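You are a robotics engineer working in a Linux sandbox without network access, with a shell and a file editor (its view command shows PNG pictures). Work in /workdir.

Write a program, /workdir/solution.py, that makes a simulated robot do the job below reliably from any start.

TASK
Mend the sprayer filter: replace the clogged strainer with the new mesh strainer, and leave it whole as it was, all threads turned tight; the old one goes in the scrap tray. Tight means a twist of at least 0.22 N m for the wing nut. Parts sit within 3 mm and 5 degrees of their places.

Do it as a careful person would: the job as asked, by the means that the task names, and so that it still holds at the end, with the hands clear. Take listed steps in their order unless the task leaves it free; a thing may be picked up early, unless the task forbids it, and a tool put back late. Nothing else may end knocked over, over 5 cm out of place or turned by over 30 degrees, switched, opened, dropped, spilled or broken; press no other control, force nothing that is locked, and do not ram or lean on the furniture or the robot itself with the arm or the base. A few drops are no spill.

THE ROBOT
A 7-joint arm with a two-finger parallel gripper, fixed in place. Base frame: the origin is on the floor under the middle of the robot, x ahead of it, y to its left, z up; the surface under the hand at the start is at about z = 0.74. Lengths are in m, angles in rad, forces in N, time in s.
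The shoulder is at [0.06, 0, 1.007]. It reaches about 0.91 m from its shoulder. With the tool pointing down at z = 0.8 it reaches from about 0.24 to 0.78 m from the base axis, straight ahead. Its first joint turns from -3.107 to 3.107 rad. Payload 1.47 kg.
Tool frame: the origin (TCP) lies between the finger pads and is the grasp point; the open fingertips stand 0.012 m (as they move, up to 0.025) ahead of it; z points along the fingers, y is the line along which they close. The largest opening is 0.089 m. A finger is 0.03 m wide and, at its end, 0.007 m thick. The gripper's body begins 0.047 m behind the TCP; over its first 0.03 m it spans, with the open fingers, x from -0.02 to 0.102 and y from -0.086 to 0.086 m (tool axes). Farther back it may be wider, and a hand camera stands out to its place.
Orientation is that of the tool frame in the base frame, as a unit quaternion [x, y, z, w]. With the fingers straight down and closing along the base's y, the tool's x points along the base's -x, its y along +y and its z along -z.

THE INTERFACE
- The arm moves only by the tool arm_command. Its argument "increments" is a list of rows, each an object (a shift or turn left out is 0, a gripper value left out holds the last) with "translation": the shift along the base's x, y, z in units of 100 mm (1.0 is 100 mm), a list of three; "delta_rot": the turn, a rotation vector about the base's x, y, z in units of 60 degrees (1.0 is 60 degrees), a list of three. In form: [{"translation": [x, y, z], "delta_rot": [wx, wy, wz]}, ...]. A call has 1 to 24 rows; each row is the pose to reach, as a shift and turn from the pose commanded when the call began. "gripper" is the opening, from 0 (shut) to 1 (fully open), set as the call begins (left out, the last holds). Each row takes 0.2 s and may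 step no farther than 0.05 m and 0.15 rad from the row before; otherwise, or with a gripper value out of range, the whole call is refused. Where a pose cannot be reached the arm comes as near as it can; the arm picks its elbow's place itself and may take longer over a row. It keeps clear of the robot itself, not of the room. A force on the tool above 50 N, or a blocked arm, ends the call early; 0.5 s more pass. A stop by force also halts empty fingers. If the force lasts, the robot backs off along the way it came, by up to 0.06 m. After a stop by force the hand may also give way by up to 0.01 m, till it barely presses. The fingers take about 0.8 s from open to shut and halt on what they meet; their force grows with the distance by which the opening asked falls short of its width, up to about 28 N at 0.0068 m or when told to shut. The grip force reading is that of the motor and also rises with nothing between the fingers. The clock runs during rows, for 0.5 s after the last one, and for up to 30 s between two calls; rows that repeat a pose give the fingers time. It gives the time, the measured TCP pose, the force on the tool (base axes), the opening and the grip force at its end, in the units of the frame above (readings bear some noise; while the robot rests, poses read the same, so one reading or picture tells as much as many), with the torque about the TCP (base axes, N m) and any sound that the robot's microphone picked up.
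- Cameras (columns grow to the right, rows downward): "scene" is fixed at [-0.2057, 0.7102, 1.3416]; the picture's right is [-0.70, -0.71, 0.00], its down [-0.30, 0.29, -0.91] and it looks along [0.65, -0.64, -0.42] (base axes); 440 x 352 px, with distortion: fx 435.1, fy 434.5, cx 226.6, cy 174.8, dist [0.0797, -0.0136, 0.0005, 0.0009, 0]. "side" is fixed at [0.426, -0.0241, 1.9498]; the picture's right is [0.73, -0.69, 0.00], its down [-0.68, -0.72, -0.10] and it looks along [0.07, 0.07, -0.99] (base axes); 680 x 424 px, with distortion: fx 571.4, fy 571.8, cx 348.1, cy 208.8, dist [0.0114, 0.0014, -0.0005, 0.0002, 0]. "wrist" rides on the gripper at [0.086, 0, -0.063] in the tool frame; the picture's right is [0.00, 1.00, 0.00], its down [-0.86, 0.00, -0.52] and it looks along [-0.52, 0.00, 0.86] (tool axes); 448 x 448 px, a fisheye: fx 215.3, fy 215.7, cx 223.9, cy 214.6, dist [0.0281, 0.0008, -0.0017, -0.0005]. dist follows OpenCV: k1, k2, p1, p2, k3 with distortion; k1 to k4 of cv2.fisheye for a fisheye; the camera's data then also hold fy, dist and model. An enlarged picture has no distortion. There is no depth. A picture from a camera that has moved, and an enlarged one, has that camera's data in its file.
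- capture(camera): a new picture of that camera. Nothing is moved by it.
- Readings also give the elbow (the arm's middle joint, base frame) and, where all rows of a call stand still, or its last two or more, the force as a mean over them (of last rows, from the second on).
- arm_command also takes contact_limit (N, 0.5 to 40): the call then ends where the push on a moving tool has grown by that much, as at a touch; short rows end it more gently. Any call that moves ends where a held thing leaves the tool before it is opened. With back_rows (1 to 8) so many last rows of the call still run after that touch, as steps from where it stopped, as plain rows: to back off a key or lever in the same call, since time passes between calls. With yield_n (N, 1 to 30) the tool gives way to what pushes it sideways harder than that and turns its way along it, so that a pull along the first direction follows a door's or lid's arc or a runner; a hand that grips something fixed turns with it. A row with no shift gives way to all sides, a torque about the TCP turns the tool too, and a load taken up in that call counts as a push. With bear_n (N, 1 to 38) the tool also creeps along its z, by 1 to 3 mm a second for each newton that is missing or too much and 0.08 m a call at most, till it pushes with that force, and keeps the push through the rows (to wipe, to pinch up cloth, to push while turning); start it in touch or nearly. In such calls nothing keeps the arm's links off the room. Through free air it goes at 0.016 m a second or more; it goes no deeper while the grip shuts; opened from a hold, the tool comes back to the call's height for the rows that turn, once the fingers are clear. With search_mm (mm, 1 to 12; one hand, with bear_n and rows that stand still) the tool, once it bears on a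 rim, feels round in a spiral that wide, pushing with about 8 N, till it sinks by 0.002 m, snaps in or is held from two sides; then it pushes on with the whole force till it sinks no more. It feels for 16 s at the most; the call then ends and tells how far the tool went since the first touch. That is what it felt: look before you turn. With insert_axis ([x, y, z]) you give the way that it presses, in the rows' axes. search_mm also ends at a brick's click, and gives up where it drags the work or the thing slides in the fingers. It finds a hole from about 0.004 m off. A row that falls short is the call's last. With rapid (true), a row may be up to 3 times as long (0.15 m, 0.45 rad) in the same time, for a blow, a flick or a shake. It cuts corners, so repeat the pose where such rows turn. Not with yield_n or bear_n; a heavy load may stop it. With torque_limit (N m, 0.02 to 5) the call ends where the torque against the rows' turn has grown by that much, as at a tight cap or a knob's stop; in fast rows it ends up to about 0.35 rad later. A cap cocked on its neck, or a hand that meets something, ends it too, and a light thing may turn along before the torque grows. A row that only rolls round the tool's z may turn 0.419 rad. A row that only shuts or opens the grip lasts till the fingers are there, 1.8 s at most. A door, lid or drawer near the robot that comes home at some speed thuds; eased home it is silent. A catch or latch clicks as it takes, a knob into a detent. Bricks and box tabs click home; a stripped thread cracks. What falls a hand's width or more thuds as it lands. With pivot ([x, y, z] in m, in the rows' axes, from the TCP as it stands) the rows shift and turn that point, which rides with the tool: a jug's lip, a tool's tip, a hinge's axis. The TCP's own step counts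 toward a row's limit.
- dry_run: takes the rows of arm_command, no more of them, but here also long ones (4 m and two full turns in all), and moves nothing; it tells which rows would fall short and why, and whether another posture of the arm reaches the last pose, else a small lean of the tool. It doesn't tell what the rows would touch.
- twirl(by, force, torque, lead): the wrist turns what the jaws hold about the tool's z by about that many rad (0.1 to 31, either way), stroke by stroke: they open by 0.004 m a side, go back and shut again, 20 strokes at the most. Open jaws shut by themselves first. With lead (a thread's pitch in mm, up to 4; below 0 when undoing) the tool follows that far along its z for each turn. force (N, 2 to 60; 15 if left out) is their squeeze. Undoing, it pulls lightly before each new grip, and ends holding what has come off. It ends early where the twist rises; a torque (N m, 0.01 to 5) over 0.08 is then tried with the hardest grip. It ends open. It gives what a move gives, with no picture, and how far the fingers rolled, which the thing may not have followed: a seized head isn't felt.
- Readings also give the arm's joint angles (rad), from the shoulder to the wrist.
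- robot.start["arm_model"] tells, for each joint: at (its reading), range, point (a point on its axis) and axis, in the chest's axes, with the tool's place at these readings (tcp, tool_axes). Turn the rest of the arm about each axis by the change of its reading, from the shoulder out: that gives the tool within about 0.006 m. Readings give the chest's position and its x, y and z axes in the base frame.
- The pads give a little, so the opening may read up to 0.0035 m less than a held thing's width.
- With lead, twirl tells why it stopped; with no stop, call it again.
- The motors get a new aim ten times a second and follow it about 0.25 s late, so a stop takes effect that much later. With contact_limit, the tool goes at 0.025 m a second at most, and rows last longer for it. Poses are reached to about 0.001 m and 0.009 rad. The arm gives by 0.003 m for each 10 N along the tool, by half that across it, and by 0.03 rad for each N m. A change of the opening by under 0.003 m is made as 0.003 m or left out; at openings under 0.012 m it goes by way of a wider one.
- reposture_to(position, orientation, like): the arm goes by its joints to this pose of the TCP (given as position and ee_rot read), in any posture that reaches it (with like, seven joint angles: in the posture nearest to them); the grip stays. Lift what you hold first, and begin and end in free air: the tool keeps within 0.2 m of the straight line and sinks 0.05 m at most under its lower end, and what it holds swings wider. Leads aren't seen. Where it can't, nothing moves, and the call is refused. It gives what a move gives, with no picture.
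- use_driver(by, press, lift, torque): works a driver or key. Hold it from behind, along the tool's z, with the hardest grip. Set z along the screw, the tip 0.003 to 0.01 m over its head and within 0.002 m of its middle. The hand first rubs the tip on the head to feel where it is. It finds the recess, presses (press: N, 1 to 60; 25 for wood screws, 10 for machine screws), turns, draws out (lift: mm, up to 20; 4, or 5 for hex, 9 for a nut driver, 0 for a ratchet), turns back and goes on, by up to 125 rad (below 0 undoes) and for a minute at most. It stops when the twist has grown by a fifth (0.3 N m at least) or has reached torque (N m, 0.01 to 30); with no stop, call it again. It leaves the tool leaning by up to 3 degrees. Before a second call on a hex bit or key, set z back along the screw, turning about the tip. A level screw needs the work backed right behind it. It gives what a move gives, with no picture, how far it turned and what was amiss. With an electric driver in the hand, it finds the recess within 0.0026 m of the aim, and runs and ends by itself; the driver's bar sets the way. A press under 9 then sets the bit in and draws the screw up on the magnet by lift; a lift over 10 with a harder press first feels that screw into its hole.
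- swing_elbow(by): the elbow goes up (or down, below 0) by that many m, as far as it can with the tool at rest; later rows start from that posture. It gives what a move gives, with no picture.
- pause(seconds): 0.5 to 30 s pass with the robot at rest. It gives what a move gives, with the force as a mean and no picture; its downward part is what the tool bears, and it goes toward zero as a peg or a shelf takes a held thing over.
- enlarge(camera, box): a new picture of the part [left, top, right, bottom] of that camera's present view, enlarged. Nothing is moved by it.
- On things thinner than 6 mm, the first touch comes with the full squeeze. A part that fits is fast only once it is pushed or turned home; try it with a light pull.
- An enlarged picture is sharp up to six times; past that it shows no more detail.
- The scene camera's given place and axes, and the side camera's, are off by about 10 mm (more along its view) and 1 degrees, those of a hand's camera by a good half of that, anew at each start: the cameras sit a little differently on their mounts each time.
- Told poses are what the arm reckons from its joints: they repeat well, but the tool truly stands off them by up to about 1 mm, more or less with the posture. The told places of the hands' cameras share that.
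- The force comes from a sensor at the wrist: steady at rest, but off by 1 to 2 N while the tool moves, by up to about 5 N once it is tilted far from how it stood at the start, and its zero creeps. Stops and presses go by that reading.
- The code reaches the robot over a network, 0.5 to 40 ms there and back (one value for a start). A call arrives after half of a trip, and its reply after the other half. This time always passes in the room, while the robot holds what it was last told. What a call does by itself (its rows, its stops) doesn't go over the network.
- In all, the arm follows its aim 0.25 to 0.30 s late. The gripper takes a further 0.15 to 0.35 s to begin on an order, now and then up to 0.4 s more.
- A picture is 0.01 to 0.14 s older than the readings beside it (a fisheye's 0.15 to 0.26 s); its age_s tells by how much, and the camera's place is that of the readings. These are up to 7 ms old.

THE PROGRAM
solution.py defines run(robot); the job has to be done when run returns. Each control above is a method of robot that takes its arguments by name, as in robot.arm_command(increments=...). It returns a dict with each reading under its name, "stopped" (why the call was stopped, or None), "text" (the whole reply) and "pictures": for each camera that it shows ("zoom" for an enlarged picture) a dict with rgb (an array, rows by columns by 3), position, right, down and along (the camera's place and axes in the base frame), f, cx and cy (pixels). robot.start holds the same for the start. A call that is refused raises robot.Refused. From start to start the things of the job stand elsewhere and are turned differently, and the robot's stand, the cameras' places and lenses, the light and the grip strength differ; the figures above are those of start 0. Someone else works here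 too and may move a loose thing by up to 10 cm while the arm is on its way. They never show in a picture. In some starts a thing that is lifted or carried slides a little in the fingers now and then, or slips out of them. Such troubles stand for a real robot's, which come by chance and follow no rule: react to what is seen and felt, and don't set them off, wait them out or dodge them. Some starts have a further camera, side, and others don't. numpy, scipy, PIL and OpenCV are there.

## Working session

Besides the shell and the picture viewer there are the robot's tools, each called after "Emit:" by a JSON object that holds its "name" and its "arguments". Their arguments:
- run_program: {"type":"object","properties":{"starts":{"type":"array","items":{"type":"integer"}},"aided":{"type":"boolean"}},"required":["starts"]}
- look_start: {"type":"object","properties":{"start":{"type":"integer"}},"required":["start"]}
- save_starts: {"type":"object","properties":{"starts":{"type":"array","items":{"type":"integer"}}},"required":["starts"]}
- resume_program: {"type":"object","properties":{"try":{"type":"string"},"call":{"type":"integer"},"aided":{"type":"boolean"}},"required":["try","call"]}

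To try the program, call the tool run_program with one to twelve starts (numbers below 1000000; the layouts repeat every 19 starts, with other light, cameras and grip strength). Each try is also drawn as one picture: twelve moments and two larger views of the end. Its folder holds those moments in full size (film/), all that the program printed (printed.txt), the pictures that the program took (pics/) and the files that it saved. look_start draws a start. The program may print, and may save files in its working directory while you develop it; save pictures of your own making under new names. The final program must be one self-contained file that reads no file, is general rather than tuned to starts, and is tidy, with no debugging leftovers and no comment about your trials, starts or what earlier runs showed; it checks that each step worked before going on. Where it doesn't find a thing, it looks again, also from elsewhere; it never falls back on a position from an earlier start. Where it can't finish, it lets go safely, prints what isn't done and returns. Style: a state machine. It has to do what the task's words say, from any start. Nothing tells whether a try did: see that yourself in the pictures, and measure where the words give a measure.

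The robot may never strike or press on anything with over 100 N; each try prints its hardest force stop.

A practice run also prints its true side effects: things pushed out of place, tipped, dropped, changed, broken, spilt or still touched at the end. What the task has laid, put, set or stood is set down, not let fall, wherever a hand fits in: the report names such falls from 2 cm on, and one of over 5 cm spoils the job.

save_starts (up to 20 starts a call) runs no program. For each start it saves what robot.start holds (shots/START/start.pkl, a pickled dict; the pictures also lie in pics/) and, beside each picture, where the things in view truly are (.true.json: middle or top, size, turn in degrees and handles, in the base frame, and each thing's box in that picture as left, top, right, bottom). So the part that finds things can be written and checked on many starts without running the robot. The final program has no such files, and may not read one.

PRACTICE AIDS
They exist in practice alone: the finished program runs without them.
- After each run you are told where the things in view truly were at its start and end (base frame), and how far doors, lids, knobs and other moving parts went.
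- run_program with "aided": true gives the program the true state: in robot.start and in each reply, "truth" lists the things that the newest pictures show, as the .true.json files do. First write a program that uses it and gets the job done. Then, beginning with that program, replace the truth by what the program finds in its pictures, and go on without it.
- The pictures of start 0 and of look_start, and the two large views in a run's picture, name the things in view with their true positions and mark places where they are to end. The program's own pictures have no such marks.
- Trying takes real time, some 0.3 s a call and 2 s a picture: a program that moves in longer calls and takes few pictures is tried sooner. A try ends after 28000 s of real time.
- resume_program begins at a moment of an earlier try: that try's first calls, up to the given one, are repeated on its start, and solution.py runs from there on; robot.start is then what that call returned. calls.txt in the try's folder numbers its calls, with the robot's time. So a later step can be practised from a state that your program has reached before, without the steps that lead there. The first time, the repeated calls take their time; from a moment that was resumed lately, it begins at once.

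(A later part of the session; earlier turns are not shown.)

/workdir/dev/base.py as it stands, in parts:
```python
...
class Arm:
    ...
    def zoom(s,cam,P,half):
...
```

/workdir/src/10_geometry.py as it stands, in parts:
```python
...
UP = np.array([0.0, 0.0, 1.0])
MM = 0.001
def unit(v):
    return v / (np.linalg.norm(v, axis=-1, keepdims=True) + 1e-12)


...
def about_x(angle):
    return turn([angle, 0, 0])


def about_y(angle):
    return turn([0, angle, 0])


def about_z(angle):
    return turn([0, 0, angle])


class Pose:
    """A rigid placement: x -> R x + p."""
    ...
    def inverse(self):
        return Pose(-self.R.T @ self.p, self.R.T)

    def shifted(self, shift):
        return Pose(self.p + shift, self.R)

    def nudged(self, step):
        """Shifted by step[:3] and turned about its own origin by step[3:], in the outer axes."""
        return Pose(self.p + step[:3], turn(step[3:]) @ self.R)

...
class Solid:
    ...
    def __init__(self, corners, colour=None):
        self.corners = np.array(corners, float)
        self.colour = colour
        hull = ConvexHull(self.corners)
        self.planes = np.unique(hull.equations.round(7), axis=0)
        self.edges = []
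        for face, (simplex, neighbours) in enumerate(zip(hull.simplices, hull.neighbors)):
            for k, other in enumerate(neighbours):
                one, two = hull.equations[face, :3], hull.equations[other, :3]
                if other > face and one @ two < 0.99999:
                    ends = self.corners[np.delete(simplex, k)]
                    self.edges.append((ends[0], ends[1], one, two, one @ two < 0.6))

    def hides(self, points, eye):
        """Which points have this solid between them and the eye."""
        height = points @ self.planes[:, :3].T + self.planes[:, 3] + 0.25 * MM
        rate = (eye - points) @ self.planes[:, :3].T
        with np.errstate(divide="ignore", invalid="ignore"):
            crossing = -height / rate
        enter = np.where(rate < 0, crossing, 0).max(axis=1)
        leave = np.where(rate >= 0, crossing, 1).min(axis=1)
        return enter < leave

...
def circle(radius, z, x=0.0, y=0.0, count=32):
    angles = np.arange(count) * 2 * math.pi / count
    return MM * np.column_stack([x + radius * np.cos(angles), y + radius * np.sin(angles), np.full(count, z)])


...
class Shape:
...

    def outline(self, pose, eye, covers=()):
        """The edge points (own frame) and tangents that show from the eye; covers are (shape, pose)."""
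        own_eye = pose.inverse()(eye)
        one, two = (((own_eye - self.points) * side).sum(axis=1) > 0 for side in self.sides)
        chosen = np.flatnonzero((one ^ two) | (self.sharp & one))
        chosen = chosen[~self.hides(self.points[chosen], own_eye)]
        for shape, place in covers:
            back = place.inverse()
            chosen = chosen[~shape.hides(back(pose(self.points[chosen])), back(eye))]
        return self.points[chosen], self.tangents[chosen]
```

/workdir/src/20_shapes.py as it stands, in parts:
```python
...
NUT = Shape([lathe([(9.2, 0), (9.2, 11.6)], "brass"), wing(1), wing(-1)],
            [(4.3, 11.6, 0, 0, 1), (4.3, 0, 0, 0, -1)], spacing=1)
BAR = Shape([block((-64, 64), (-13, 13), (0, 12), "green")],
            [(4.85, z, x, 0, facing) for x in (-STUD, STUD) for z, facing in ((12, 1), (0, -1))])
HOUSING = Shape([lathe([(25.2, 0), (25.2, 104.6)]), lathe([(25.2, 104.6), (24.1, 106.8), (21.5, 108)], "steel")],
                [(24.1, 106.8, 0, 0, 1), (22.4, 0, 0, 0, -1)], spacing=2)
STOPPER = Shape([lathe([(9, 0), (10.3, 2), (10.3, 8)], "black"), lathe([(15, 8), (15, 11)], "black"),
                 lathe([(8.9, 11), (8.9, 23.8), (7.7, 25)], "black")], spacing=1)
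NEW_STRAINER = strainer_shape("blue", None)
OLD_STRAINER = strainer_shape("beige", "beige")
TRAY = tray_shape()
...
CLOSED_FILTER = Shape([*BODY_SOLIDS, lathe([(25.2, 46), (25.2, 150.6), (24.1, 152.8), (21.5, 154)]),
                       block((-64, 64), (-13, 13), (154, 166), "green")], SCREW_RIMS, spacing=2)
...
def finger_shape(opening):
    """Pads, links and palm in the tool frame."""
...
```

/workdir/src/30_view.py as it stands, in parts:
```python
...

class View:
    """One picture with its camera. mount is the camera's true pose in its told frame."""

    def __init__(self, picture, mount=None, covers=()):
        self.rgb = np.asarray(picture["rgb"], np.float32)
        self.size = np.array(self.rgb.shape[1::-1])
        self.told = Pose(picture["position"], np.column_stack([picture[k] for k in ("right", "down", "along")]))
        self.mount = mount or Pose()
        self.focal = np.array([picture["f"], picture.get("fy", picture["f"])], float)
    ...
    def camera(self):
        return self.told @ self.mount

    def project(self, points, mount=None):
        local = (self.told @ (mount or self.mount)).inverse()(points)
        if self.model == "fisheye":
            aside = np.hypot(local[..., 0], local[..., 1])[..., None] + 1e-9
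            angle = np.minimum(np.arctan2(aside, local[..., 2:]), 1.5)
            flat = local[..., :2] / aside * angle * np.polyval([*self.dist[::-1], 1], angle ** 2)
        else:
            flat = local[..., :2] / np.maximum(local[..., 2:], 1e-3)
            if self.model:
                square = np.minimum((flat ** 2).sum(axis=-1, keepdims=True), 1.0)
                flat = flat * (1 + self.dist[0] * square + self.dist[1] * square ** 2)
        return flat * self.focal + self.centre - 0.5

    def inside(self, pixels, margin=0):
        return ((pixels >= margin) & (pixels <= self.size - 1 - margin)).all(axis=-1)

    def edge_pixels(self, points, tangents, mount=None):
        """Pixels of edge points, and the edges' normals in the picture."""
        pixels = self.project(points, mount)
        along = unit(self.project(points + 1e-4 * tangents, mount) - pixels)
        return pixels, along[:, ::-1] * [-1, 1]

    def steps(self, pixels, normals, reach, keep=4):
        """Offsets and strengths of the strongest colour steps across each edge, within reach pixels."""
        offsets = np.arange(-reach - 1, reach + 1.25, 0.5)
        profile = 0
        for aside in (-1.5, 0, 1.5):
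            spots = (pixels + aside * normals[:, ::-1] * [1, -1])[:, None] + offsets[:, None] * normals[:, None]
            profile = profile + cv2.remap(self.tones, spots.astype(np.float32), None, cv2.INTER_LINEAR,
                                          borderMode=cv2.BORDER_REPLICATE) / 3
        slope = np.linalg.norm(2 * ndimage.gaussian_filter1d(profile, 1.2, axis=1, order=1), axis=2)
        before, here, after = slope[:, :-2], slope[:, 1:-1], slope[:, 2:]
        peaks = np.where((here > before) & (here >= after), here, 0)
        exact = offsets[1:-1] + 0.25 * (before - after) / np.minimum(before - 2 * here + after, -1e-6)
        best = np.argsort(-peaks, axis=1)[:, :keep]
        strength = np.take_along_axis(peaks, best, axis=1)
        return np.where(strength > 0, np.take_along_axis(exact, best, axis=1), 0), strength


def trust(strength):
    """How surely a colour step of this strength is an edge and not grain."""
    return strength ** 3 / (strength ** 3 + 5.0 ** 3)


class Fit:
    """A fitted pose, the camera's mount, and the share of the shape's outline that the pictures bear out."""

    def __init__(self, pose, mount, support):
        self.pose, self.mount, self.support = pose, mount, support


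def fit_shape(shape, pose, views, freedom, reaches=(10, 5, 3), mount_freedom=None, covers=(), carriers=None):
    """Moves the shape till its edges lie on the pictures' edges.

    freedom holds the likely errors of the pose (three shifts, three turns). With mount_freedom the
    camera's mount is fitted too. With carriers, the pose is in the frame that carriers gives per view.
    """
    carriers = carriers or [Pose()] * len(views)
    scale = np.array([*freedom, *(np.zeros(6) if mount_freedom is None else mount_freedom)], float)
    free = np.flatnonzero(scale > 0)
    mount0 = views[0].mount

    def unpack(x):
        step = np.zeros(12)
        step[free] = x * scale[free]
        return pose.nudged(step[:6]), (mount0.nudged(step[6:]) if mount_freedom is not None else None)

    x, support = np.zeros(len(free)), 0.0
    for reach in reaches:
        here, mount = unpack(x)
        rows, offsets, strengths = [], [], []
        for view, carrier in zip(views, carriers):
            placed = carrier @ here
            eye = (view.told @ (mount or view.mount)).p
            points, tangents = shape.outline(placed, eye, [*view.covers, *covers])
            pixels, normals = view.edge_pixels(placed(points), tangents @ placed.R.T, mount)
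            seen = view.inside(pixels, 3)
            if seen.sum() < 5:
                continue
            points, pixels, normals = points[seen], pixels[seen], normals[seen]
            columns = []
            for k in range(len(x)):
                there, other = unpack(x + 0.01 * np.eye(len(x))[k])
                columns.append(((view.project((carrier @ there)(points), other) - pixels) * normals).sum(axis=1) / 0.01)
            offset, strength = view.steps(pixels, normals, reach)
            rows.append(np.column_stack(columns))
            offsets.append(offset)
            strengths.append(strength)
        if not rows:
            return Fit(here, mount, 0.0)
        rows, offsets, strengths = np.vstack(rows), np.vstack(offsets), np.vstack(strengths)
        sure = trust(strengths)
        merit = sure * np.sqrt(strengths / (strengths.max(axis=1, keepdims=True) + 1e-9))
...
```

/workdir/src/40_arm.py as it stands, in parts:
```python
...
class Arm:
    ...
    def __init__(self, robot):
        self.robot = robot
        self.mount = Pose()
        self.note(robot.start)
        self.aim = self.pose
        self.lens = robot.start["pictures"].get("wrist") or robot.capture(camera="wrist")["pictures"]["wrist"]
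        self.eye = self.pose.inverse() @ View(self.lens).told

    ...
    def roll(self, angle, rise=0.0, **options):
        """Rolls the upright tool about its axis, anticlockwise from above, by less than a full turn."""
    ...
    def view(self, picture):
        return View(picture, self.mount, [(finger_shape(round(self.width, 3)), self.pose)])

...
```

```bash
cd /workdir && cat > dev/geo.py <<'EOF'
import json,glob,sys,pickle,time,os
for f in sorted(glob.glob('/workdir/src/*.py')): exec(compile(open(f).read(),f,'exec'))
np.set_printoptions(precision=4,suppress=True,linewidth=170)
def load(f):
    j=json.load(open(f[:-4]+'.json')); j['rgb']=cv2.imread(f)[:,:,::-1].copy(); return j
EYE=Pose([0.086,0,-0.063],np.array([[0,1,0],[-0.8572,0,-0.515],[-0.515,0,0.8572]]).T)
def wview(f,mount=None,w=0.089):
    v=View(load(f),mount); v.tool=v.told@EYE.inverse(); v.covers=[(finger_shape(w),v.tool)]; return v
def truth(s):
    s%=19
    th={}
    for c in ('side','scene','wrist'):
        for f in glob.glob(f'/workdir/shots/{s}/pics/000_{c}.true.json'):
            for t in json.load(open(f))['things']: th.setdefault(t['name'],{}).update(t)
    P=lambda t:Pose([*t.get('centre',t.get('top'))[:2],0.74],about_z(math.radians(t['yaw'])))
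    out={k:P(t) for k,t in th.items()}
    t=th['mesh strainer']
    if t['centre'][2]<0.76:
        R=about_z(math.radians(t['yaw']))@about_y(math.pi/2); out['mesh strainer']=Pose(np.array(t['centre'])-R[:,2]*0.038,R)
    return out
def draw(view,items,scale=2,covers=()):
    im=cv2.resize(view.rgb[:,:,::-1].astype(np.uint8),None,fx=scale,fy=scale,interpolation=cv2.INTER_CUBIC)
    for shape,pose in items:
        pts,_=shape.outline(pose,view.camera.p,[*view.covers,*covers])
        for u,v in view.project(pose(pts)):
            if abs(u)<2000 and abs(v)<2000: cv2.circle(im,(int((u+0.5)*scale*16-8),int((v+0.5)*scale*16-8)),12,(255,0,255),-1,cv2.LINE_AA,4)
    return im
def sheet(ims,cols,out='/workdir/dev/a.png'):
    H=max(i.shape[0] for i in ims); W=max(i.shape[1] for i in ims)
    ims=[np.pad(i,((0,H-i.shape[0]),(0,W-i.shape[1]),(0,0))) for i in ims]
    ims+=[ims[0]*0]*(-len(ims)%cols)
    cv2.imwrite(out,np.vstack([np.hstack(ims[k:k+cols]) for k in range(0,len(ims),cols)]))
EOF
cat > dev/t7.py <<'EOF'
exec(open('/workdir/dev/geo.py').read())
ims=[]
PEG={0:(0.401,-0.124),5:(0.51,-0.25),7:(0.51,-0.2)}
for s in range(10):
    th=truth(s); F=th['clamp bar']; acc={}
    for k,f in enumerate(sorted(glob.glob(f'runs/016_start{s}/pics/*wrist.png'))[1:]):
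        v=wview(f)
        L=np.log(cv2.GaussianBlur(v.rgb,(0,0),0.8)+6); C=np.dstack([L[...,0]-L[...,1],L[...,2]-L[...,1],L.mean(2)])
        def at(P):
            px=v.project(np.atleast_2d(P)); px=px[v.inside(px,2)].round().astype(int)
            return C[px[:,1],px[:,0]]
        g=np.stack(np.meshgrid(np.linspace(-.25,.25,40),np.linspace(-.13,.2,30)),-1).reshape(-1,2)
        t=at(F(np.c_[g,np.zeros(len(g))])); t0=np.median(t,0)
        acc.setdefault('t0',[]).append([t0])
        for n,P in dict(plate=F([[x,y,.005] for x in(-.06,0,.06) for y in(-.048,.048)]),tray=th['scrap tray']([[0,0,0],[.03,0,0],[-.03,0,0]]),peg=[[PEG.get(s,(0,0))[0]+a,PEG.get(s,(0,0))[1]+b,.76] for a in(-.015,.015) for b in(-.015,.015)]).items(): acc.setdefault(n,[]).append(at(P)-t0)
        if k==0:
            d=C-t0; ims.append(np.hstack([v.rgb[:,:,::-1],np.clip(128+np.dstack([d[...,1]*300,d[...,2]*100,d[...,0]*300]),0,255)]).astype(np.uint8))
    print(s,{n:np.round(np.median(np.vstack(a),0),2).tolist() for n,a in acc.items() if n!='peg' or s in PEG},'t0 sd',np.round(np.vstack(acc['t0']).std(0),2))
sheet([cv2.resize(i,None,fx=.75,fy=.75,interpolation=cv2.INTER_AREA) for i in ims[:9]],3)
EOF
python3 dev/t7.py
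```

```text
0 {'t0': [0.18000000715255737, -0.20999999344348907, 4.949999809265137], 'plate': [-0.20000000298023224, 0.029999999329447746, -0.03999999910593033], 'tray': [0.44999998807907104, 0.14000000059604645, 0.15000000596046448], 'peg': [0.029999999329447746, -0.10000000149011612, 0.11999999731779099]} t0 sd [0.02 0.01 0.04]
1 {'t0': [0.1899999976158142, -0.28999999165534973, 4.659999847412109], 'plate': [-0.33000001311302185, -0.0, -0.1599999964237213], 'tray': [0.3700000047683716, 0.14000000059604645, 0.20999999344348907]} t0 sd [0.01 0.   0.03]
2 {'t0': [0.2199999988079071, -0.23999999463558197, 4.760000228881836], 'plate': [-0.20000000298023224, 0.009999999776482582, -0.03999999910593033], 'tray': [0.44999998807907104, 0.12999999523162842, 0.10999999940395355]} t0 sd [0.01 0.01 0.04]
3 {'t0': [0.18000000715255737, -0.25, 4.639999866485596], 'plate': [-0.30000001192092896, 0.019999999552965164, -0.05999999865889549], 'tray': [0.44999998807907104, 0.12999999523162842, 0.17000000178813934]} t0 sd [0.01 0.   0.07]
4 {'t0': [0.18000000715255737, -0.20999999344348907, 4.710000038146973], 'plate': [-0.3100000023841858, 0.009999999776482582, -0.03999999910593033], 'tray': [0.46000000834465027, 0.15000000596046448, 0.11999999731779099]} t0 sd [0.01 0.   0.04]
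5 {'t0': [0.1899999976158142, -0.27000001072883606, 4.46999979019165], 'plate': [-0.3199999928474426, 0.029999999329447746, -0.11999999731779099], 'tray': [0.4399999976158142, 0.15000000596046448, 0.17000000178813934], 'peg': [0.009999999776482582, -0.11999999731779099, 0.17000000178813934]} t0 sd [0.01 0.01 0.04]
6 {'t0': [0.18000000715255737, -0.23999999463558197, 4.760000228881836], 'plate': [-0.3100000023841858, 0.019999999552965164, -0.14000000059604645], 'tray': [0.4399999976158142, 0.15000000596046448, 0.20999999344348907]} t0 sd [0.01 0.01 0.07]
7 {'t0': [0.23000000417232513, -0.25, 4.789999961853027], 'plate': [-0.30000001192092896, 0.029999999329447746, -0.05000000074505806], 'tray': [0.4099999964237213, 0.14000000059604645, 0.15000000596046448], 'peg': [0.019999999552965164, -0.10999999940395355, 0.18000000715255737]} t0 sd [0.01 0.01 0.03]
8 {'t0': [0.25999999046325684, -0.30000001192092896, 4.679999828338623], 'plate': [-0.3100000023841858, 0.029999999329447746, -0.11999999731779099], 'tray': [0.4099999964237213, 0.15000000596046448, 0.20999999344348907]} t0 sd [0.01 0.01 0.08]
9 {'t0': [0.17000000178813934, -0.1899999976158142, 4.71999979019165], 'plate': [-0.23999999463558197, 0.009999999776482582, -0.17000000178813934], 'tray': [0.4300000071525574, 0.14000000059604645, 0.12999999523162842]} t0 sd [0.01 0.   0.07]
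```

View /workdir/dev/a.png

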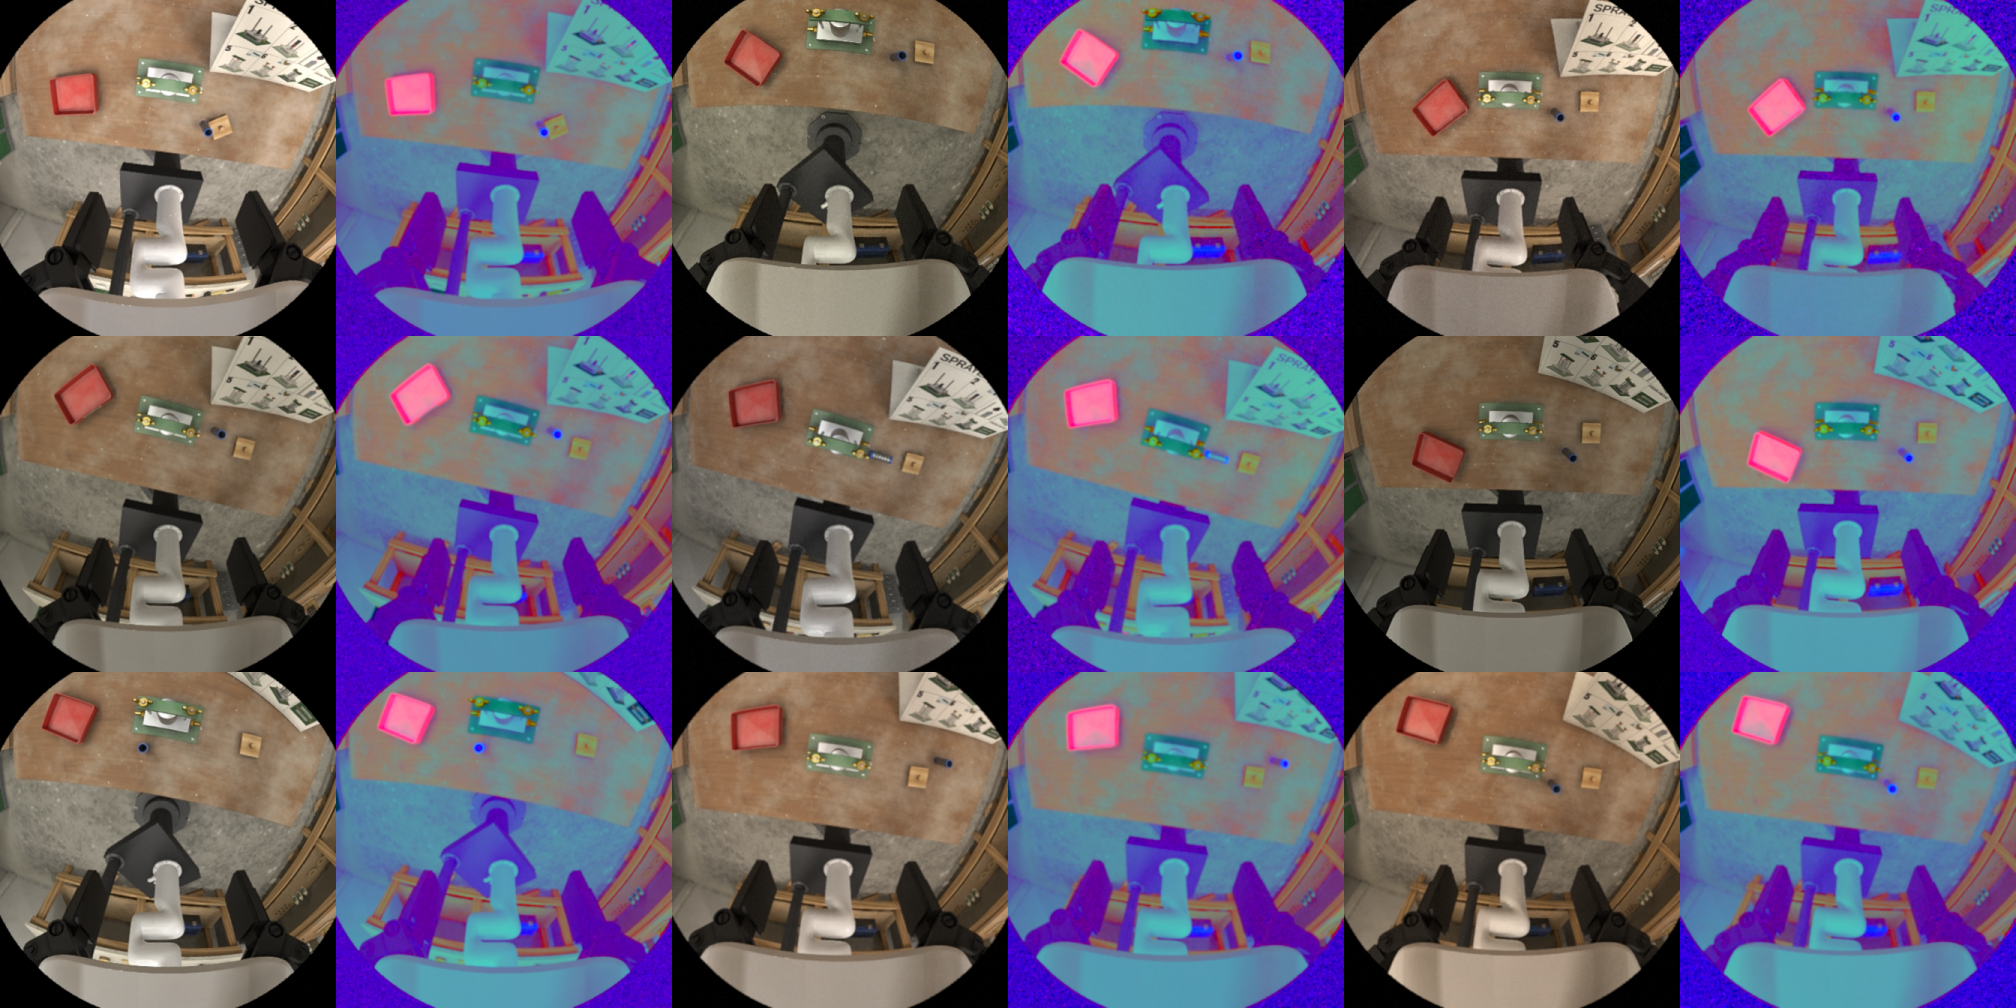

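```bash
cd /workdir && cat > dev/t8.py <<'EOF'
exec(open('/workdir/dev/geo.py').read())
def chroma(v):
    L=np.log(cv2.GaussianBlur(v.rgb,(0,0),1.0)+6); return np.dstack([L[...,0]-L[...,1],L[...,2]-L[...,1],L.mean(2)])
def plot(views,t0,R=(0.6,1.2)):
    im=np.zeros((480,480,3),np.float32); n=np.zeros((480,480))
    for v,m in views:
        d=(chroma(v)-t0)[m]; x=(240+d[:,0]*400).astype(int).clip(0,479); y=(200-d[:,1]*400*(1 if R is None else 0.5)).astype(int).clip(0,479)
        np.add.at(im,(y,x),v.rgb[m][:,::-1]); np.add.at(n,(y,x),1)
    im=(im/np.maximum(n,1)[...,None]*np.clip(0.5+np.log(n+1e-9)/5,0,1.3)[...,None]).clip(0,255).astype(np.uint8)
    for k in range(-6,7):
        im[::4,min(479,240+k*40)]=90
    for k in range(-7,6): im[(200-k*40)%480,::4]=90
    im[200,::2]=160; im[::2,240]=160
    return im
ims=[]
for s in (0,3,5,8):
    th=truth(s); F=th['clamp bar']; vs=[]
    for f in sorted(glob.glob(f'runs/016_start{s}/pics/*wrist.png'))[1:5]:
        v=wview(f); m=np.zeros((448,448),np.uint8)
        poly=np.array([[x,y,0] for x,y in [(-.4,-.14),(0,-.14),(.4,-.14),(.4,.35),(0,.35),(-.4,.35)]])
        poly=np.vstack([np.linspace(a,b,10) for a,b in zip(poly,np.roll(poly,-1,0))])
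        cv2.fillPoly(m,[v.project(F(poly)).astype(np.int32)],1); m[250:]=0; m[v.rgb.max(2)<12]=0; vs.append((v,m>0))
    t0=np.median(np.vstack([chroma(v)[m] for v,m in vs]),0); ims.append(plot(vs,t0,None))
fs=sorted(glob.glob('runs/014_start0/pics/*zoom.png'))
t0=np.array([.18,-.21,4.95]); M=Pose(*pickle.load(open('dev/mount0.pkl','rb')))
def sil(v,sh,P,idx=None):
    m=np.zeros((448,448),np.uint8)
    for k,so in enumerate(sh.solids):
        if idx is None or k in idx: cv2.fillConvexPoly(m,cv2.convexHull(v.project(P(so.corners)).astype(np.int32)),1)
    return cv2.erode(m,np.ones((5,5)))>0
for name,ks,sh,P,idx in [('nut',(4,5,6),NUT,Pose([.3805,.2207,.74],about_z(1.59)),None),('stop',(7,8,9),STOPPER,Pose([.4613,.1812,.74]),None),('bar',(10,11,12),BAR,Pose([.3807,.0508,.74],about_z(1.57)),None),('htop',(13,14,15),HOUSING,Pose([.581,.241,.74]),[1]),('blue',(16,17,18),NEW_STRAINER,Pose([.3976,-.0664,.74]),[1]),('old',(19,20,21),OLD_STRAINER,Pose([.455,.379,.744]),None)]:
    vs=[(v,sil(v,sh,P,idx)) for v in [View(load(fs[k]),M) for k in ks]]
    for v,m in vs:
        d=(chroma(v)-t0); print(name,'bg',np.round(np.median(d[~m],0),2),'p10',np.round(np.percentile(d[m],10,axis=0),2),'p50',np.round(np.percentile(d[m],50,axis=0),2),'p90',np.round(np.percentile(d[m],90,axis=0),2))
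sheet(ims,4)
EOF
python3 dev/t8.py
```

```text
nut bg [ 0.03 -0.01 -0.27] p10 [ 0.08 -0.92 -1.9 ] p50 [ 0.13 -0.64 -0.72] p90 [ 0.3  -0.55 -0.32]
nut bg [ 0.03 -0.01 -0.2 ] p10 [ 0.05 -0.96 -1.35] p50 [ 0.25 -0.72 -0.95] p90 [ 0.29 -0.6   0.06]
nut bg [ 0.05 -0.03 -0.14] p10 [ 0.05 -1.11 -1.23] p50 [ 0.27 -0.99 -1.06] p90 [ 0.31 -0.59  0.01]
stop bg [ 0.03 -0.02 -0.24] p10 [-0.17  0.05 -1.81] p50 [-0.15  0.19 -1.17] p90 [-0.07  0.22 -0.83]
stop bg [ 0.03 -0.01 -0.1 ] p10 [-0.17  0.06 -1.65] p50 [-0.15  0.18 -0.59] p90 [-0.08  0.19 -0.22]
stop bg [ 0.04 -0.03 -0.27] p10 [-0.16 -0.01 -2.  ] p50 [-0.15  0.19 -1.29] p90 [ 0.02  0.23 -0.71]
bar bg [-0.01  0.01 -0.26] p10 [-0.41 -0.08 -0.43] p50 [-0.36 -0.05 -0.26] p90 [-0.31 -0.02 -0.17]
bar bg [-0.01  0.02 -0.25] p10 [-0.39 -0.12 -1.01] p50 [-0.35 -0.04 -0.21] p90 [-0.27 -0.01 -0.11]
bar bg [-0.02  0.02 -0.28] p10 [-0.4  -0.21 -1.25] p50 [-0.36 -0.04 -0.27] p90 [-0.28 -0.01 -0.15]
htop bg [ 0.06 -0.02 -0.28] p10 [-0.17  0.16 -0.17] p50 [-0.16  0.19  0.05] p90 [-0.14  0.23  0.38]
htop bg [ 0.06 -0.02 -0.31] p10 [-0.18  0.16 -0.18] p50 [-0.16  0.18  0.18] p90 [-0.15  0.21  0.6 ]
htop bg [ 0.04 -0.01 -0.32] p10 [-0.18  0.15 -0.13] p50 [-0.16  0.18  0.38] p90 [-0.12  0.21  0.61]
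blue bg [ 0.    0.01 -0.18] p10 [-0.61  0.21 -1.77] p50 [-0.43  0.64 -1.02] p90 [-0.15  0.74 -0.33]
blue bg [-0.    0.01 -0.1 ] p10 [-0.6   0.22 -2.12] p50 [-0.4   0.62 -0.97] p90 [-0.14  0.74 -0.21]
blue bg [-0.01  0.01 -0.32] p10 [-0.63  0.27 -1.97] p50 [-0.46  0.66 -1.08] p90 [-0.18  0.77 -0.37]
old bg [ 0.08 -0.01 -0.27] p10 [-0.12 -0.   -0.91] p50 [-0.08  0.06 -0.01] p90 [0.01 0.09 0.2 ]
old bg [ 0.08 -0.01 -0.23] p10 [-0.12 -0.02 -0.6 ] p50 [-0.08  0.06 -0.07] p90 [0.05 0.09 0.29]
old bg [ 0.07  0.   -0.26] p10 [-0.11  0.02 -0.51] p50 [ 0.03  0.07 -0.2 ] p90 [0.15 0.1  0.23]
```

View /workdir/dev/a.png

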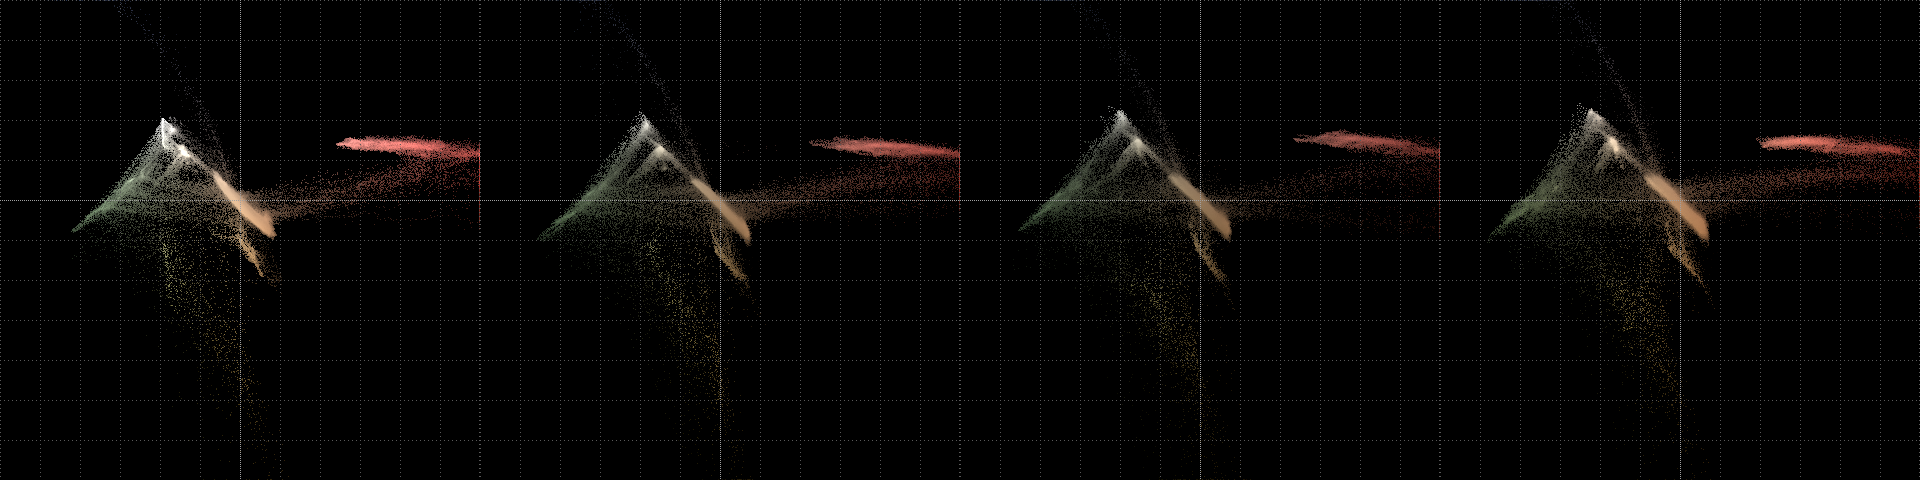

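```bash
cd /workdir && python3 - <<'EOF'
s=open('src/10_geometry.py').read()
s=s.replace('''        self.planes = np.unique(hull.equations.round(7), axis=0)
''','''        self.planes = np.unique(hull.equations.round(7), axis=0)
        self.triangles, self.normals = self.corners[hull.simplices], hull.equations[:, :3]
''')
s=s.replace('''    def hides(self, points, eye):
        """Which points have this solid''','''    def scatter(self, density):
        """Points strewn over the faces, so many to the square metre, and their normals."""
        first, second, third = self.triangles.transpose(1, 0, 2)
        areas = np.linalg.norm(np.cross(second - first, third - first), axis=1) / 2
        chance = np.random.default_rng(0)
        faces = chance.choice(len(areas), math.ceil(areas.sum() * density), p=areas / areas.sum())
        shares = chance.dirichlet([1, 1, 1], len(faces))
        return (self.triangles[faces] * shares[..., None]).sum(axis=1), self.normals[faces]

    def hides(self, points, eye):
        """Which points have this solid''')
a=s.index('    def outline(self')
s=s[:a]+'''    def hidden(self, points, pose, eye, covers):
        """Which of its own points are behind the shape itself or one of the covers (shape, pose)."""
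        hidden = self.hides(points, pose.inverse()(eye))
        for shape, place in covers:
            back = place.inverse()
            hidden |= shape.hides(back(pose(points)), back(eye))
        return hidden

    def outline(self, pose, eye, covers=()):
        """The edge points (own frame) and tangents that show from the eye."""
        one, two = (((pose.inverse()(eye) - self.points) * side).sum(axis=1) > 0 for side in self.sides)
        chosen = np.flatnonzero((one ^ two) | (self.sharp & one))
        chosen = chosen[~self.hidden(self.points[chosen], pose, eye, covers)]
        return self.points[chosen], self.tangents[chosen]

    @functools.cached_property
    def paint(self):
        """Points on the coloured faces but not in their holes, with their normals and colours."""
        solids = [solid for solid in self.solids if solid.colour]
        density = 900 / np.ptp(self.corners, axis=0).max() ** 2 / len(solids) ** 0.5
        strewn = [solid.scatter(density) for solid in solids]
        points, normals = (np.vstack(column) for column in zip(*strewn))
        colours = np.concatenate([[solid.colour] * len(spots) for solid, (spots, _) in zip(solids, strewn)])
        keep = np.ones(len(points), bool)
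        for radius, z, x, y, _ in self.rims:
            offset = points / MM - [x, y, z]
            keep &= (np.hypot(offset[:, 0], offset[:, 1]) > radius) | (np.abs(offset[:, 2]) > 0.5)
        return points[keep], normals[keep], colours[keep]

    def skin(self, pose, eye, covers=()):
        """The painted points (own frame) that face the eye, and their colours."""
        points, normals, colours = self.paint
        chosen = np.flatnonzero((unit(pose.inverse()(eye) - points) * normals).sum(axis=1) > 0.4)
        chosen = chosen[::len(chosen) // 150 + 1]
        chosen = chosen[~self.hidden(points[chosen], pose, eye, covers)]
        return points[chosen], colours[chosen]
'''
open('src/10_geometry.py','w').write(s)

s=open('src/30_view.py').read()
a=s.index('class View:'); b=s.index('    def project(')
s=s[:a]+'''class Calibration:
    """The hand camera's true pose in its told frame, and the table's colour as it sees it."""

    def __init__(self):
        self.mount = Pose()
        self.wood = np.zeros(3)


class View:
    """One picture with its camera; covers are the (shape, pose) that may stand in front of things."""

    def __init__(self, picture, calibration, covers=()):
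        self.rgb = np.asarray(picture["rgb"], np.float32)
        self.size = np.array(self.rgb.shape[1::-1])
        self.told = Pose(picture["position"], np.column_stack([picture[k] for k in ("right", "down", "along")]))
        self.calibration = calibration
        self.focal = np.array([picture["f"], picture.get("fy", picture["f"])], float)
        self.centre = np.array([picture["cx"], picture["cy"]], float)
        self.fisheye = picture["dist"] if picture.get("model") == "fisheye" else None
        self.covers = list(covers)
        self.tones = cv2.GaussianBlur(16 * np.sqrt(self.rgb + 4), (0, 0), 0.7)

    @property
    def camera(self):
        return self.told @ self.calibration.mount

'''+s[b:]
a=s.index('    def project('); b=s.index('    def edge_pixels')
s=s[:a]+'''    def project(self, points, mount=None):
        local = (self.told @ (mount or self.calibration.mount)).inverse()(points)
        if self.fisheye is None:
            flat = local[..., :2] / np.maximum(local[..., 2:], 1e-3)
        else:
            aside = np.hypot(local[..., 0], local[..., 1])[..., None] + 1e-9
            angle = np.minimum(np.arctan2(aside, local[..., 2:]), 1.5)
            flat = local[..., :2] / aside * angle * np.polyval([*self.fisheye[::-1], 1], angle ** 2)
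        return flat * self.focal + self.centre - 0.5

    def ground(self, pixel, z):
        """Where a pixel's ray comes down to height z; far off if it does not."""
        flat = (np.asarray(pixel) + 0.5 - self.centre) / self.focal
        if self.fisheye is not None:
            bent = angle = np.linalg.norm(flat)
            for _ in range(4):
                angle = bent / np.polyval([*self.fisheye[::-1], 1], angle ** 2)
            flat = unit(flat) * math.tan(min(angle, 1.5))
        ray = self.camera.R @ [*flat, 1.0]
        return self.camera.p + ray * (z - self.camera.p[2]) / min(ray[2], -1e-3)

    def inside(self, pixels, margin=0):
        inside = ((pixels >= margin) & (pixels <= self.size - 1 - margin)).all(axis=-1)
        if self.fisheye is not None:
            inside &= np.linalg.norm((pixels - self.centre) / self.focal, axis=-1) < 1.11
        return inside

    def cells(self, pixels):
        """Row and column indices of the nearest pixels."""
        whole = np.clip(np.rint(pixels), 0, self.size - 1).astype(int)
        return whole[..., 1], whole[..., 0]

    def silhouette(self, shape, pose, grow=0):
        mask = np.zeros(self.rgb.shape[:2], np.uint8)
        for solid in shape.solids:
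            corners = np.clip(self.project(pose(solid.corners)), -3000, 3000)
            cv2.fillConvexPoly(mask, cv2.convexHull(np.rint(corners).astype(np.int32)), 1)
        return cv2.dilate(mask, np.ones((2 * grow + 1, 2 * grow + 1), np.uint8)) > 0

    @functools.cached_property
    def unobstructed(self):
        columns, rows = np.meshgrid(*(np.arange(n) for n in self.size))
        mask = self.inside(np.dstack([columns, rows]), 1)
        for shape, pose in self.covers:
            mask &= ~self.silhouette(shape, pose, 3)
        return mask

    @functools.cached_property
    def chroma(self):
        """Red against green, blue against green, and brightness, all as logarithms."""
        red, green, blue = np.log(cv2.GaussianBlur(self.rgb, (0, 0), 0.9) + 6).transpose(2, 0, 1)
        return np.dstack([red - green, blue - green, (red + green + blue) / 3])

    @functools.cached_property
    def colours(self):
        """Masks of the colours that matter. They are judged against the table's, which undoes any cast."""
        red, blue, light = (self.chroma - self.calibration.wood).transpose(2, 0, 1)
        warm, purple = (red - blue) / 2, red + blue
        grey = (warm < -0.09) & (np.abs(purple) < 0.12)
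        masks = {"wood": (warm > -0.095) & (warm < 0.17) & (purple > -0.04) & (purple < 0.08) & (light > -1.1),
                 "green": (red < -0.15) & (purple < -0.12) & (blue > -0.3),
                 "red": (red > 0.22) & (blue > 0.0),
                 "blue": (blue > 0.28) & (red < -0.1),
                 "brass": (blue < -0.25) & (purple < -0.22) & (red > -0.22),
                 "black": (grey & (light < -0.2)) | ((light < -1.25) & (np.abs(purple) < 0.2)),
                 "steel": grey & (light > -0.45),
                 "beige": (warm < -0.035) & (warm > -0.14) & (np.abs(purple) < 0.1) & (light > -0.6)}
        return {name: mask & self.unobstructed for name, mask in masks.items()}

    @functools.cached_property
    def edge_maps(self):
        """For eight directions of the normal: how surely an edge runs within two pixels."""
        across, down = (cv2.Sobel(self.tones, cv2.CV_32F, *order) / 8 for order in ((1, 0), (0, 1)))
        slopes = np.array([np.linalg.norm(across * math.cos(a) + down * math.sin(a), axis=2)
                           for a in np.arange(8) * math.pi / 8])
        sure = trust(slopes) * (slopes / (slopes.max(axis=0) + 1e-6)) ** 4
        return np.array([cv2.blur(cv2.dilate(layer, np.ones((3, 3), np.uint8)), (3, 3)) for layer in sure])

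'''+s[b:]
a=s.index('class Fit:')
s=s[:a]+'''def table_colour(view, centre):
    """The median chroma of the warm-coloured table round a point."""
    reach = np.linspace(-0.3, 0.3, 60)
    pixels = view.project(centre + np.array([(x, y, 0) for x in reach for y in reach]))
    cells = view.cells(pixels[view.inside(pixels)])
    samples = view.chroma[cells][view.unobstructed[cells]]
    red, blue = samples[:, 0], samples[:, 1]
    warm = samples[(red - blue > 0.27) & (np.abs(red + blue) < 0.2)]
    return np.median(warm if len(warm) > 0.15 * len(samples) else samples, axis=0)


'''+s[a:]
s=s.replace('mount0 = views[0].mount','mount0 = views[0].calibration.mount').replace('eye = (view.told @ (mount or view.mount)).p','eye = (view.told @ (mount or mount0)).p')
open('src/30_view.py','w').write(s)

s=open('src/40_arm.py').read()
s=s.replace('self.mount = Pose()','self.calibration = Calibration()').replace('View(self.lens).told','View(self.lens, self.calibration).told').replace('self.mount','self.calibration')
open('src/40_arm.py','w').write(s)
s=open('dev/geo.py').read()
s=s.replace('def wview(f,mount=None,w=0.089):\n    v=View(load(f),mount)','def wview(f,cal,w=0.089):\n    v=View(load(f),cal)')
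open('dev/geo.py','w').write(s)
EOF
cat > src/35_search.py <<'EOF'
# ---------------------------------------------------------------- searching for things


def thinned(*columns, count=70):
    picks = np.unique(np.linspace(0, len(columns[0]) - 1, count).astype(int)) if len(columns[0]) else []
    return [column[picks] for column in columns]


def colour_match(shape, pose, view, shifts=np.zeros((1, 3)), covers=()):
    """For each shift: how many of the shape's painted points show their colour, and how many show at all."""
    points, colours = shape.skin(pose, view.camera.p, covers)
    pixels = view.project(pose(points) + shifts[:, None])
    rows, columns = view.cells(pixels)
    seen = view.unobstructed[rows, columns] & view.inside(pixels)
    matches = np.zeros(len(shifts))
    for colour in set(colours):
        matches += (view.colours[colour][rows, columns] & seen & (colours == colour)).sum(axis=1)
    return matches, seen.sum(axis=1)


def colour_share(shape, pose, views, covers=()):
    matches, seen = np.sum([colour_match(shape, pose, view, covers=covers) for view in views], axis=0)
    return float(matches[0] / (seen[0] + 3))


def likeness(shape, pose, view, shifts):
    """A quick score, by edges and colour, of the shape standing at each shift from the pose."""
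    points, tangents = thinned(*shape.outline(pose, view.camera.p))
    _, normals = view.edge_pixels(pose(points), tangents @ pose.R.T)
    directions = np.rint(np.arctan2(normals[:, 1], normals[:, 0]) / (math.pi / 8)).astype(int) % 8
    pixels = view.project(pose(points) + shifts[:, None])
    rows, columns = view.cells(pixels)
    seen = view.unobstructed[rows, columns] & view.inside(pixels)
    edges = np.where(seen, view.edge_maps[directions, rows, columns], 0.15).mean(axis=1)
    matches, seen = colour_match(shape, pose, view, shifts)
    return edges * (0.25 + matches / (seen + 5))


def blobs(view, colour, area, z):
    """The middles, at height z, of the patches of a colour that are about as large as the given area."""
    mask = cv2.morphologyEx(view.colours[colour].astype(np.uint8), cv2.MORPH_CLOSE, np.ones((3, 3), np.uint8))
    _, _, sizes, centres = cv2.connectedComponentsWithStats(mask)
    for size, centre in zip(sizes[1:, cv2.CC_STAT_AREA], centres[1:]):
        point = view.ground(centre, z)
        expected = area * (view.focal[0] / np.linalg.norm(point - view.camera.p)) ** 2
        if max(4, 0.12 * expected) < size < 6 * expected:
            yield point, centre


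class Kind:
    """A sort of thing: its shape, the ways it can rest, and the colour patches that give it away.

    patches are the middles of those patches (mm, own frame), area their size (mm²), and period the turn
    about its own axis after which it looks the same (0 for round things).
    """

    def __init__(self, name, shape, colour, patches, area, period, rests=()):
        self.name, self.shape, self.colour, self.period = name, shape, colour, period
        self.patches, self.area = np.array(patches) * MM, area * MM ** 2
        self.rests = [np.eye(3), *rests]
        self.height = shape.corners[:, 2].max()
        self.middle = UP * self.height / 2
        self.size = np.ptp(shape.corners, axis=0).max()

    def resting(self, rotation, level):
        return Pose([0, 0, level - (self.shape.corners @ rotation[2]).min()], rotation)

    def attitudes(self):
        for rest in self.rests:
            span = self.period if abs(rest[2, 2]) > 0.99 else 2 * math.pi
            step = 0.13 if self.size > 0.11 else 0.22
            yield from (about_z(yaw) @ rest for yaw in np.arange(0, span + 1e-6, step))


def guesses(kind, view, centre, level, count=4):
    """The likeliest resting poses of a thing that has one of its patches at a pixel."""
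    reach = np.linspace(-1, 1, 9) * min(0.2 * kind.size, 1.3 * math.sqrt(kind.area))
    shifts = np.array([(x, y, 0) for x in reach for y in reach])
    ranked = []
    for rotation in kind.attitudes():
        rest = kind.resting(rotation, level)
        for patch in rest(kind.patches):
            pose = rest.shifted(view.ground(centre, patch[2]) - patch)
            scores = likeness(kind.shape, pose, view, shifts)
            ranked.append((scores.max(), pose.shifted(shifts[scores.argmax()])))
    return [pose for _, pose in sorted(ranked, key=lambda entry: -entry[0])[:count]]


def refine(kind, pose, views, reaches=(6, 3, 2), loose=False, covers=()):
    """Fits a thing from a guess, turning it about its middle. A loose fit frees its height and tilt too."""
    freedom = [0.006, 0.006, 0.004 if loose else 0.0004, *[0.15 if loose else 0.0] * 2, 0.15]
    fit = fit_shape(kind.shape, pose, views, freedom, reaches, covers=covers, pivot=kind.middle)
    fit.quality = fit.support * min(1.0, 0.2 + colour_share(kind.shape, fit.pose, views, covers) / 0.75)
    return fit


def search(kind, views, level, near, within, plausible=lambda pose: True):
    """The best fit of a thing resting at a level, trying the patches nearest to a point first."""
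    patches = [(np.linalg.norm((point - near)[:2]), number, view, centre) for number, view in enumerate(views)
               for point, centre in blobs(view, kind.colour, kind.area, level + kind.patches[:, 2].mean())]
    best = None
    for distance, _, view, centre in sorted(patches, key=lambda entry: entry[:2])[:12]:
        if distance > within:
            break
        for pose in filter(plausible, guesses(kind, view, centre, level)):
            fit = refine(kind, pose, views)
            if fit.quality > (best.quality if best else 0.36):
                best = fit
        if best and best.quality > 0.5:
            break
    return best
EOF
python3 - <<'EOF'
s=open('/workdir/src/30_view.py').read()
s=s.replace("mount_freedom=None, covers=(), carriers=None):","mount_freedom=None, covers=(), pivot=np.zeros(3)):")
s=s.replace('''freedom holds the likely errors of the pose (three shifts, three turns). With mount_freedom the
    camera's mount is fitted too. With carriers, the pose is in the frame that carriers gives per view.
    """
    carriers = carriers or [Pose()] * len(views)
''','''freedom holds the likely errors of the pose: three shifts and three turns about the pivot (own frame).
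    With mount_freedom the camera's mount is fitted too.
    """
''')
s=s.replace('''        return pose.nudged(step[:6]), (mount0.nudged(step[6:]) if mount_freedom is not None else None)''','''        return (pose @ Pose(pivot)).nudged(step[:6]) @ Pose(-pivot), mount0.nudged(step[6:])''')
s=s.replace('''        for view, carrier in zip(views, carriers):
            placed = carrier @ here
            eye = (view.told @ (mount or mount0)).p
            points, tangents = shape.outline(placed, eye, [*view.covers, *covers])
            pixels, normals = view.edge_pixels(placed(points), tangents @ placed.R.T, mount)
''','''        nearby = [unpack(x + 0.01 * row) for row in np.eye(len(x))]
        for view in views:
            points, tangents = shape.outline(here, (view.told @ mount).p, [*view.covers, *covers])
            pixels, normals = view.edge_pixels(here(points), tangents @ here.R.T, mount)
''')
s=s.replace('''            columns = []
            for k in range(len(x)):
                there, other = unpack(x + 0.01 * np.eye(len(x))[k])
                columns.append(((view.project((carrier @ there)(points), other) - pixels) * normals).sum(axis=1) / 0.01)
''','''            columns = [((view.project(there(points), other) - pixels) * normals).sum(axis=1) / 0.01
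                       for there, other in nearby]
''')
s=s.replace("        self.pose, self.mount, self.support = pose, mount, support\n","        self.pose, self.mount, self.support = pose, mount, support\n        self.quality = support\n")
open('/workdir/src/30_view.py','w').write(s)
EOF
cat > dev/t9.py <<'EOF'
exec(open('/workdir/dev/geo.py').read())
FILTER=Kind('filter',CLOSED_FILTER,'green',[(0,0,30)],9000,math.pi)
NEW=Kind('new',NEW_STRAINER,'blue',[(0,0,73),(0,0,3)],400,0,[about_x(math.pi/2)])
TR=Kind('tray',TRAY,'red',[(0,0,25)],22000,math.pi)
for s in range(19):
    th=truth(s); cal=Calibration()
    v=wview(f'shots/{s}/pics/000_wrist.png',cal); under=np.array([*v.tool.p[:2],0.74])
    cal.wood=table_colour(v,under)
    out=[]
    sets=[[v]]
    if s<10: sets.append([wview(f,cal) for f in sorted(glob.glob(f'runs/016_start{s}/pics/*wrist.png'))[1:7]])
    for V in sets:
      for K,n in ((FILTER,'clamp bar'),(NEW,'mesh strainer'),(TR,'scrap tray')):
        t=time.time(); f=search(K,V,0.74,under,0.9)
        out.append('%s %s %.1fs'%(K.name,'none' if f is None else 'q%.2f e%.0f'%(f.quality,1000*np.linalg.norm(f.pose(K.middle)-th[n](K.middle))),time.time()-t))
    print(s,np.round(cal.wood,2),' | '.join(out),flush=True)
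EOF
python3 dev/t9.py
```

```text
0 [ 0.21 -0.23  4.91] filter q0.80 e12 0.3s | new q0.89 e12 0.2s | tray q0.82 e14 0.1s | filter q0.61 e14 1.0s | new q0.56 e13 0.3s | tray q0.69 e15 0.2s
1 [ 0.23 -0.32  4.72] filter q0.82 e17 0.3s | new q0.67 e21 0.7s | tray q0.68 e15 0.1s | filter q0.65 e5 1.0s | new q0.68 e4 1.0s | tray q0.59 e21 0.2s
2 [ 0.22 -0.24  4.76] filter q0.81 e13 0.3s | new q0.81 e12 0.2s | tray q0.74 e25 0.1s | filter q0.53 e12 1.0s | new q0.40 e18 2.0s | tray q0.62 e7 0.2s
3 [ 0.23 -0.29  4.68] filter q0.81 e8 0.3s | new q0.88 e8 0.2s | tray q0.75 e8 0.1s | filter q0.71 e7 1.0s | new q0.70 e5 0.3s | tray q0.71 e5 0.2s
4 [ 0.2  -0.22  4.7 ] filter q0.80 e6 0.3s | new q0.81 e6 0.2s | tray q0.82 e7 0.1s | filter q0.74 e2 0.9s | new q0.66 e3 0.3s | tray q0.75 e2 0.2s
5 [ 0.17 -0.24  4.63] filter q0.83 e10 0.3s | new q0.80 e6 0.2s | tray q0.73 e11 0.1s | filter q0.70 e5 0.9s | new q0.57 e3 0.3s | tray q0.65 e4 0.2s
6 [ 0.22 -0.27  4.74] filter q0.80 e3 0.3s | new q0.84 e3 0.2s | tray q0.80 e1 0.1s | filter q0.77 e3 0.9s | new q0.80 e3 0.3s | tray q0.76 e3 0.2s
7 [ 0.21 -0.24  4.92] filter q0.81 e6 0.3s | new q0.83 e8 0.2s | tray q0.76 e7 0.1s | filter q0.60 e11 0.9s | new q0.61 e4 0.3s | tray q0.71 e7 0.2s
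8 [ 0.23 -0.27  4.7 ] filter q0.81 e4 0.3s | new q0.80 e5 0.2s | tray q0.83 e7 0.1s | filter q0.64 e4 0.9s | new q0.67 e3 0.3s | tray q0.67 e7 0.2s
9 [ 0.2  -0.22  4.76] filter q0.82 e6 0.3s | new q0.66 e46 0.2s | tray q0.67 e12 0.1s | filter q0.65 e14 1.0s | new q0.45 e10 2.5s | tray q0.65 e11 0.2s
10 [ 0.19 -0.23  4.67] filter q0.78 e13 0.3s | new q0.84 e9 0.2s | tray q0.89 e13 0.1s
11 [ 0.23 -0.26  4.7 ] filter q0.80 e14 0.3s | new q0.80 e21 0.2s | tray q0.66 e8 0.1s
12 [ 0.23 -0.26  4.94] filter q0.89 e11 0.3s | new q0.88 e8 0.2s | tray q0.78 e18 0.1s
13 [ 0.21 -0.23  4.91] filter q0.80 e7 0.3s | new q0.84 e4 0.2s | tray q0.91 e9 0.1s
14 [ 0.17 -0.2   5.17] filter q0.85 e6 0.3s | new q0.88 e4 0.2s | tray q0.90 e12 0.1s
15 [ 0.19 -0.22  4.77] filter q0.80 e12 0.3s | new q0.83 e22 0.2s | tray q0.71 e10 0.1s
16 [ 0.19 -0.22  5.05] filter q0.83 e2 0.3s | new q0.89 e3 0.2s | tray q0.75 e4 0.1s
17 [ 0.19 -0.22  4.78] filter q0.83 e5 0.3s | new q0.83 e5 0.2s | tray q0.82 e5 0.1s
18 [ 0.17 -0.24  4.94] filter q0.85 e3 0.3s | new q0.84 e2 0.2s | tray q0.71 e8 0.1s
```

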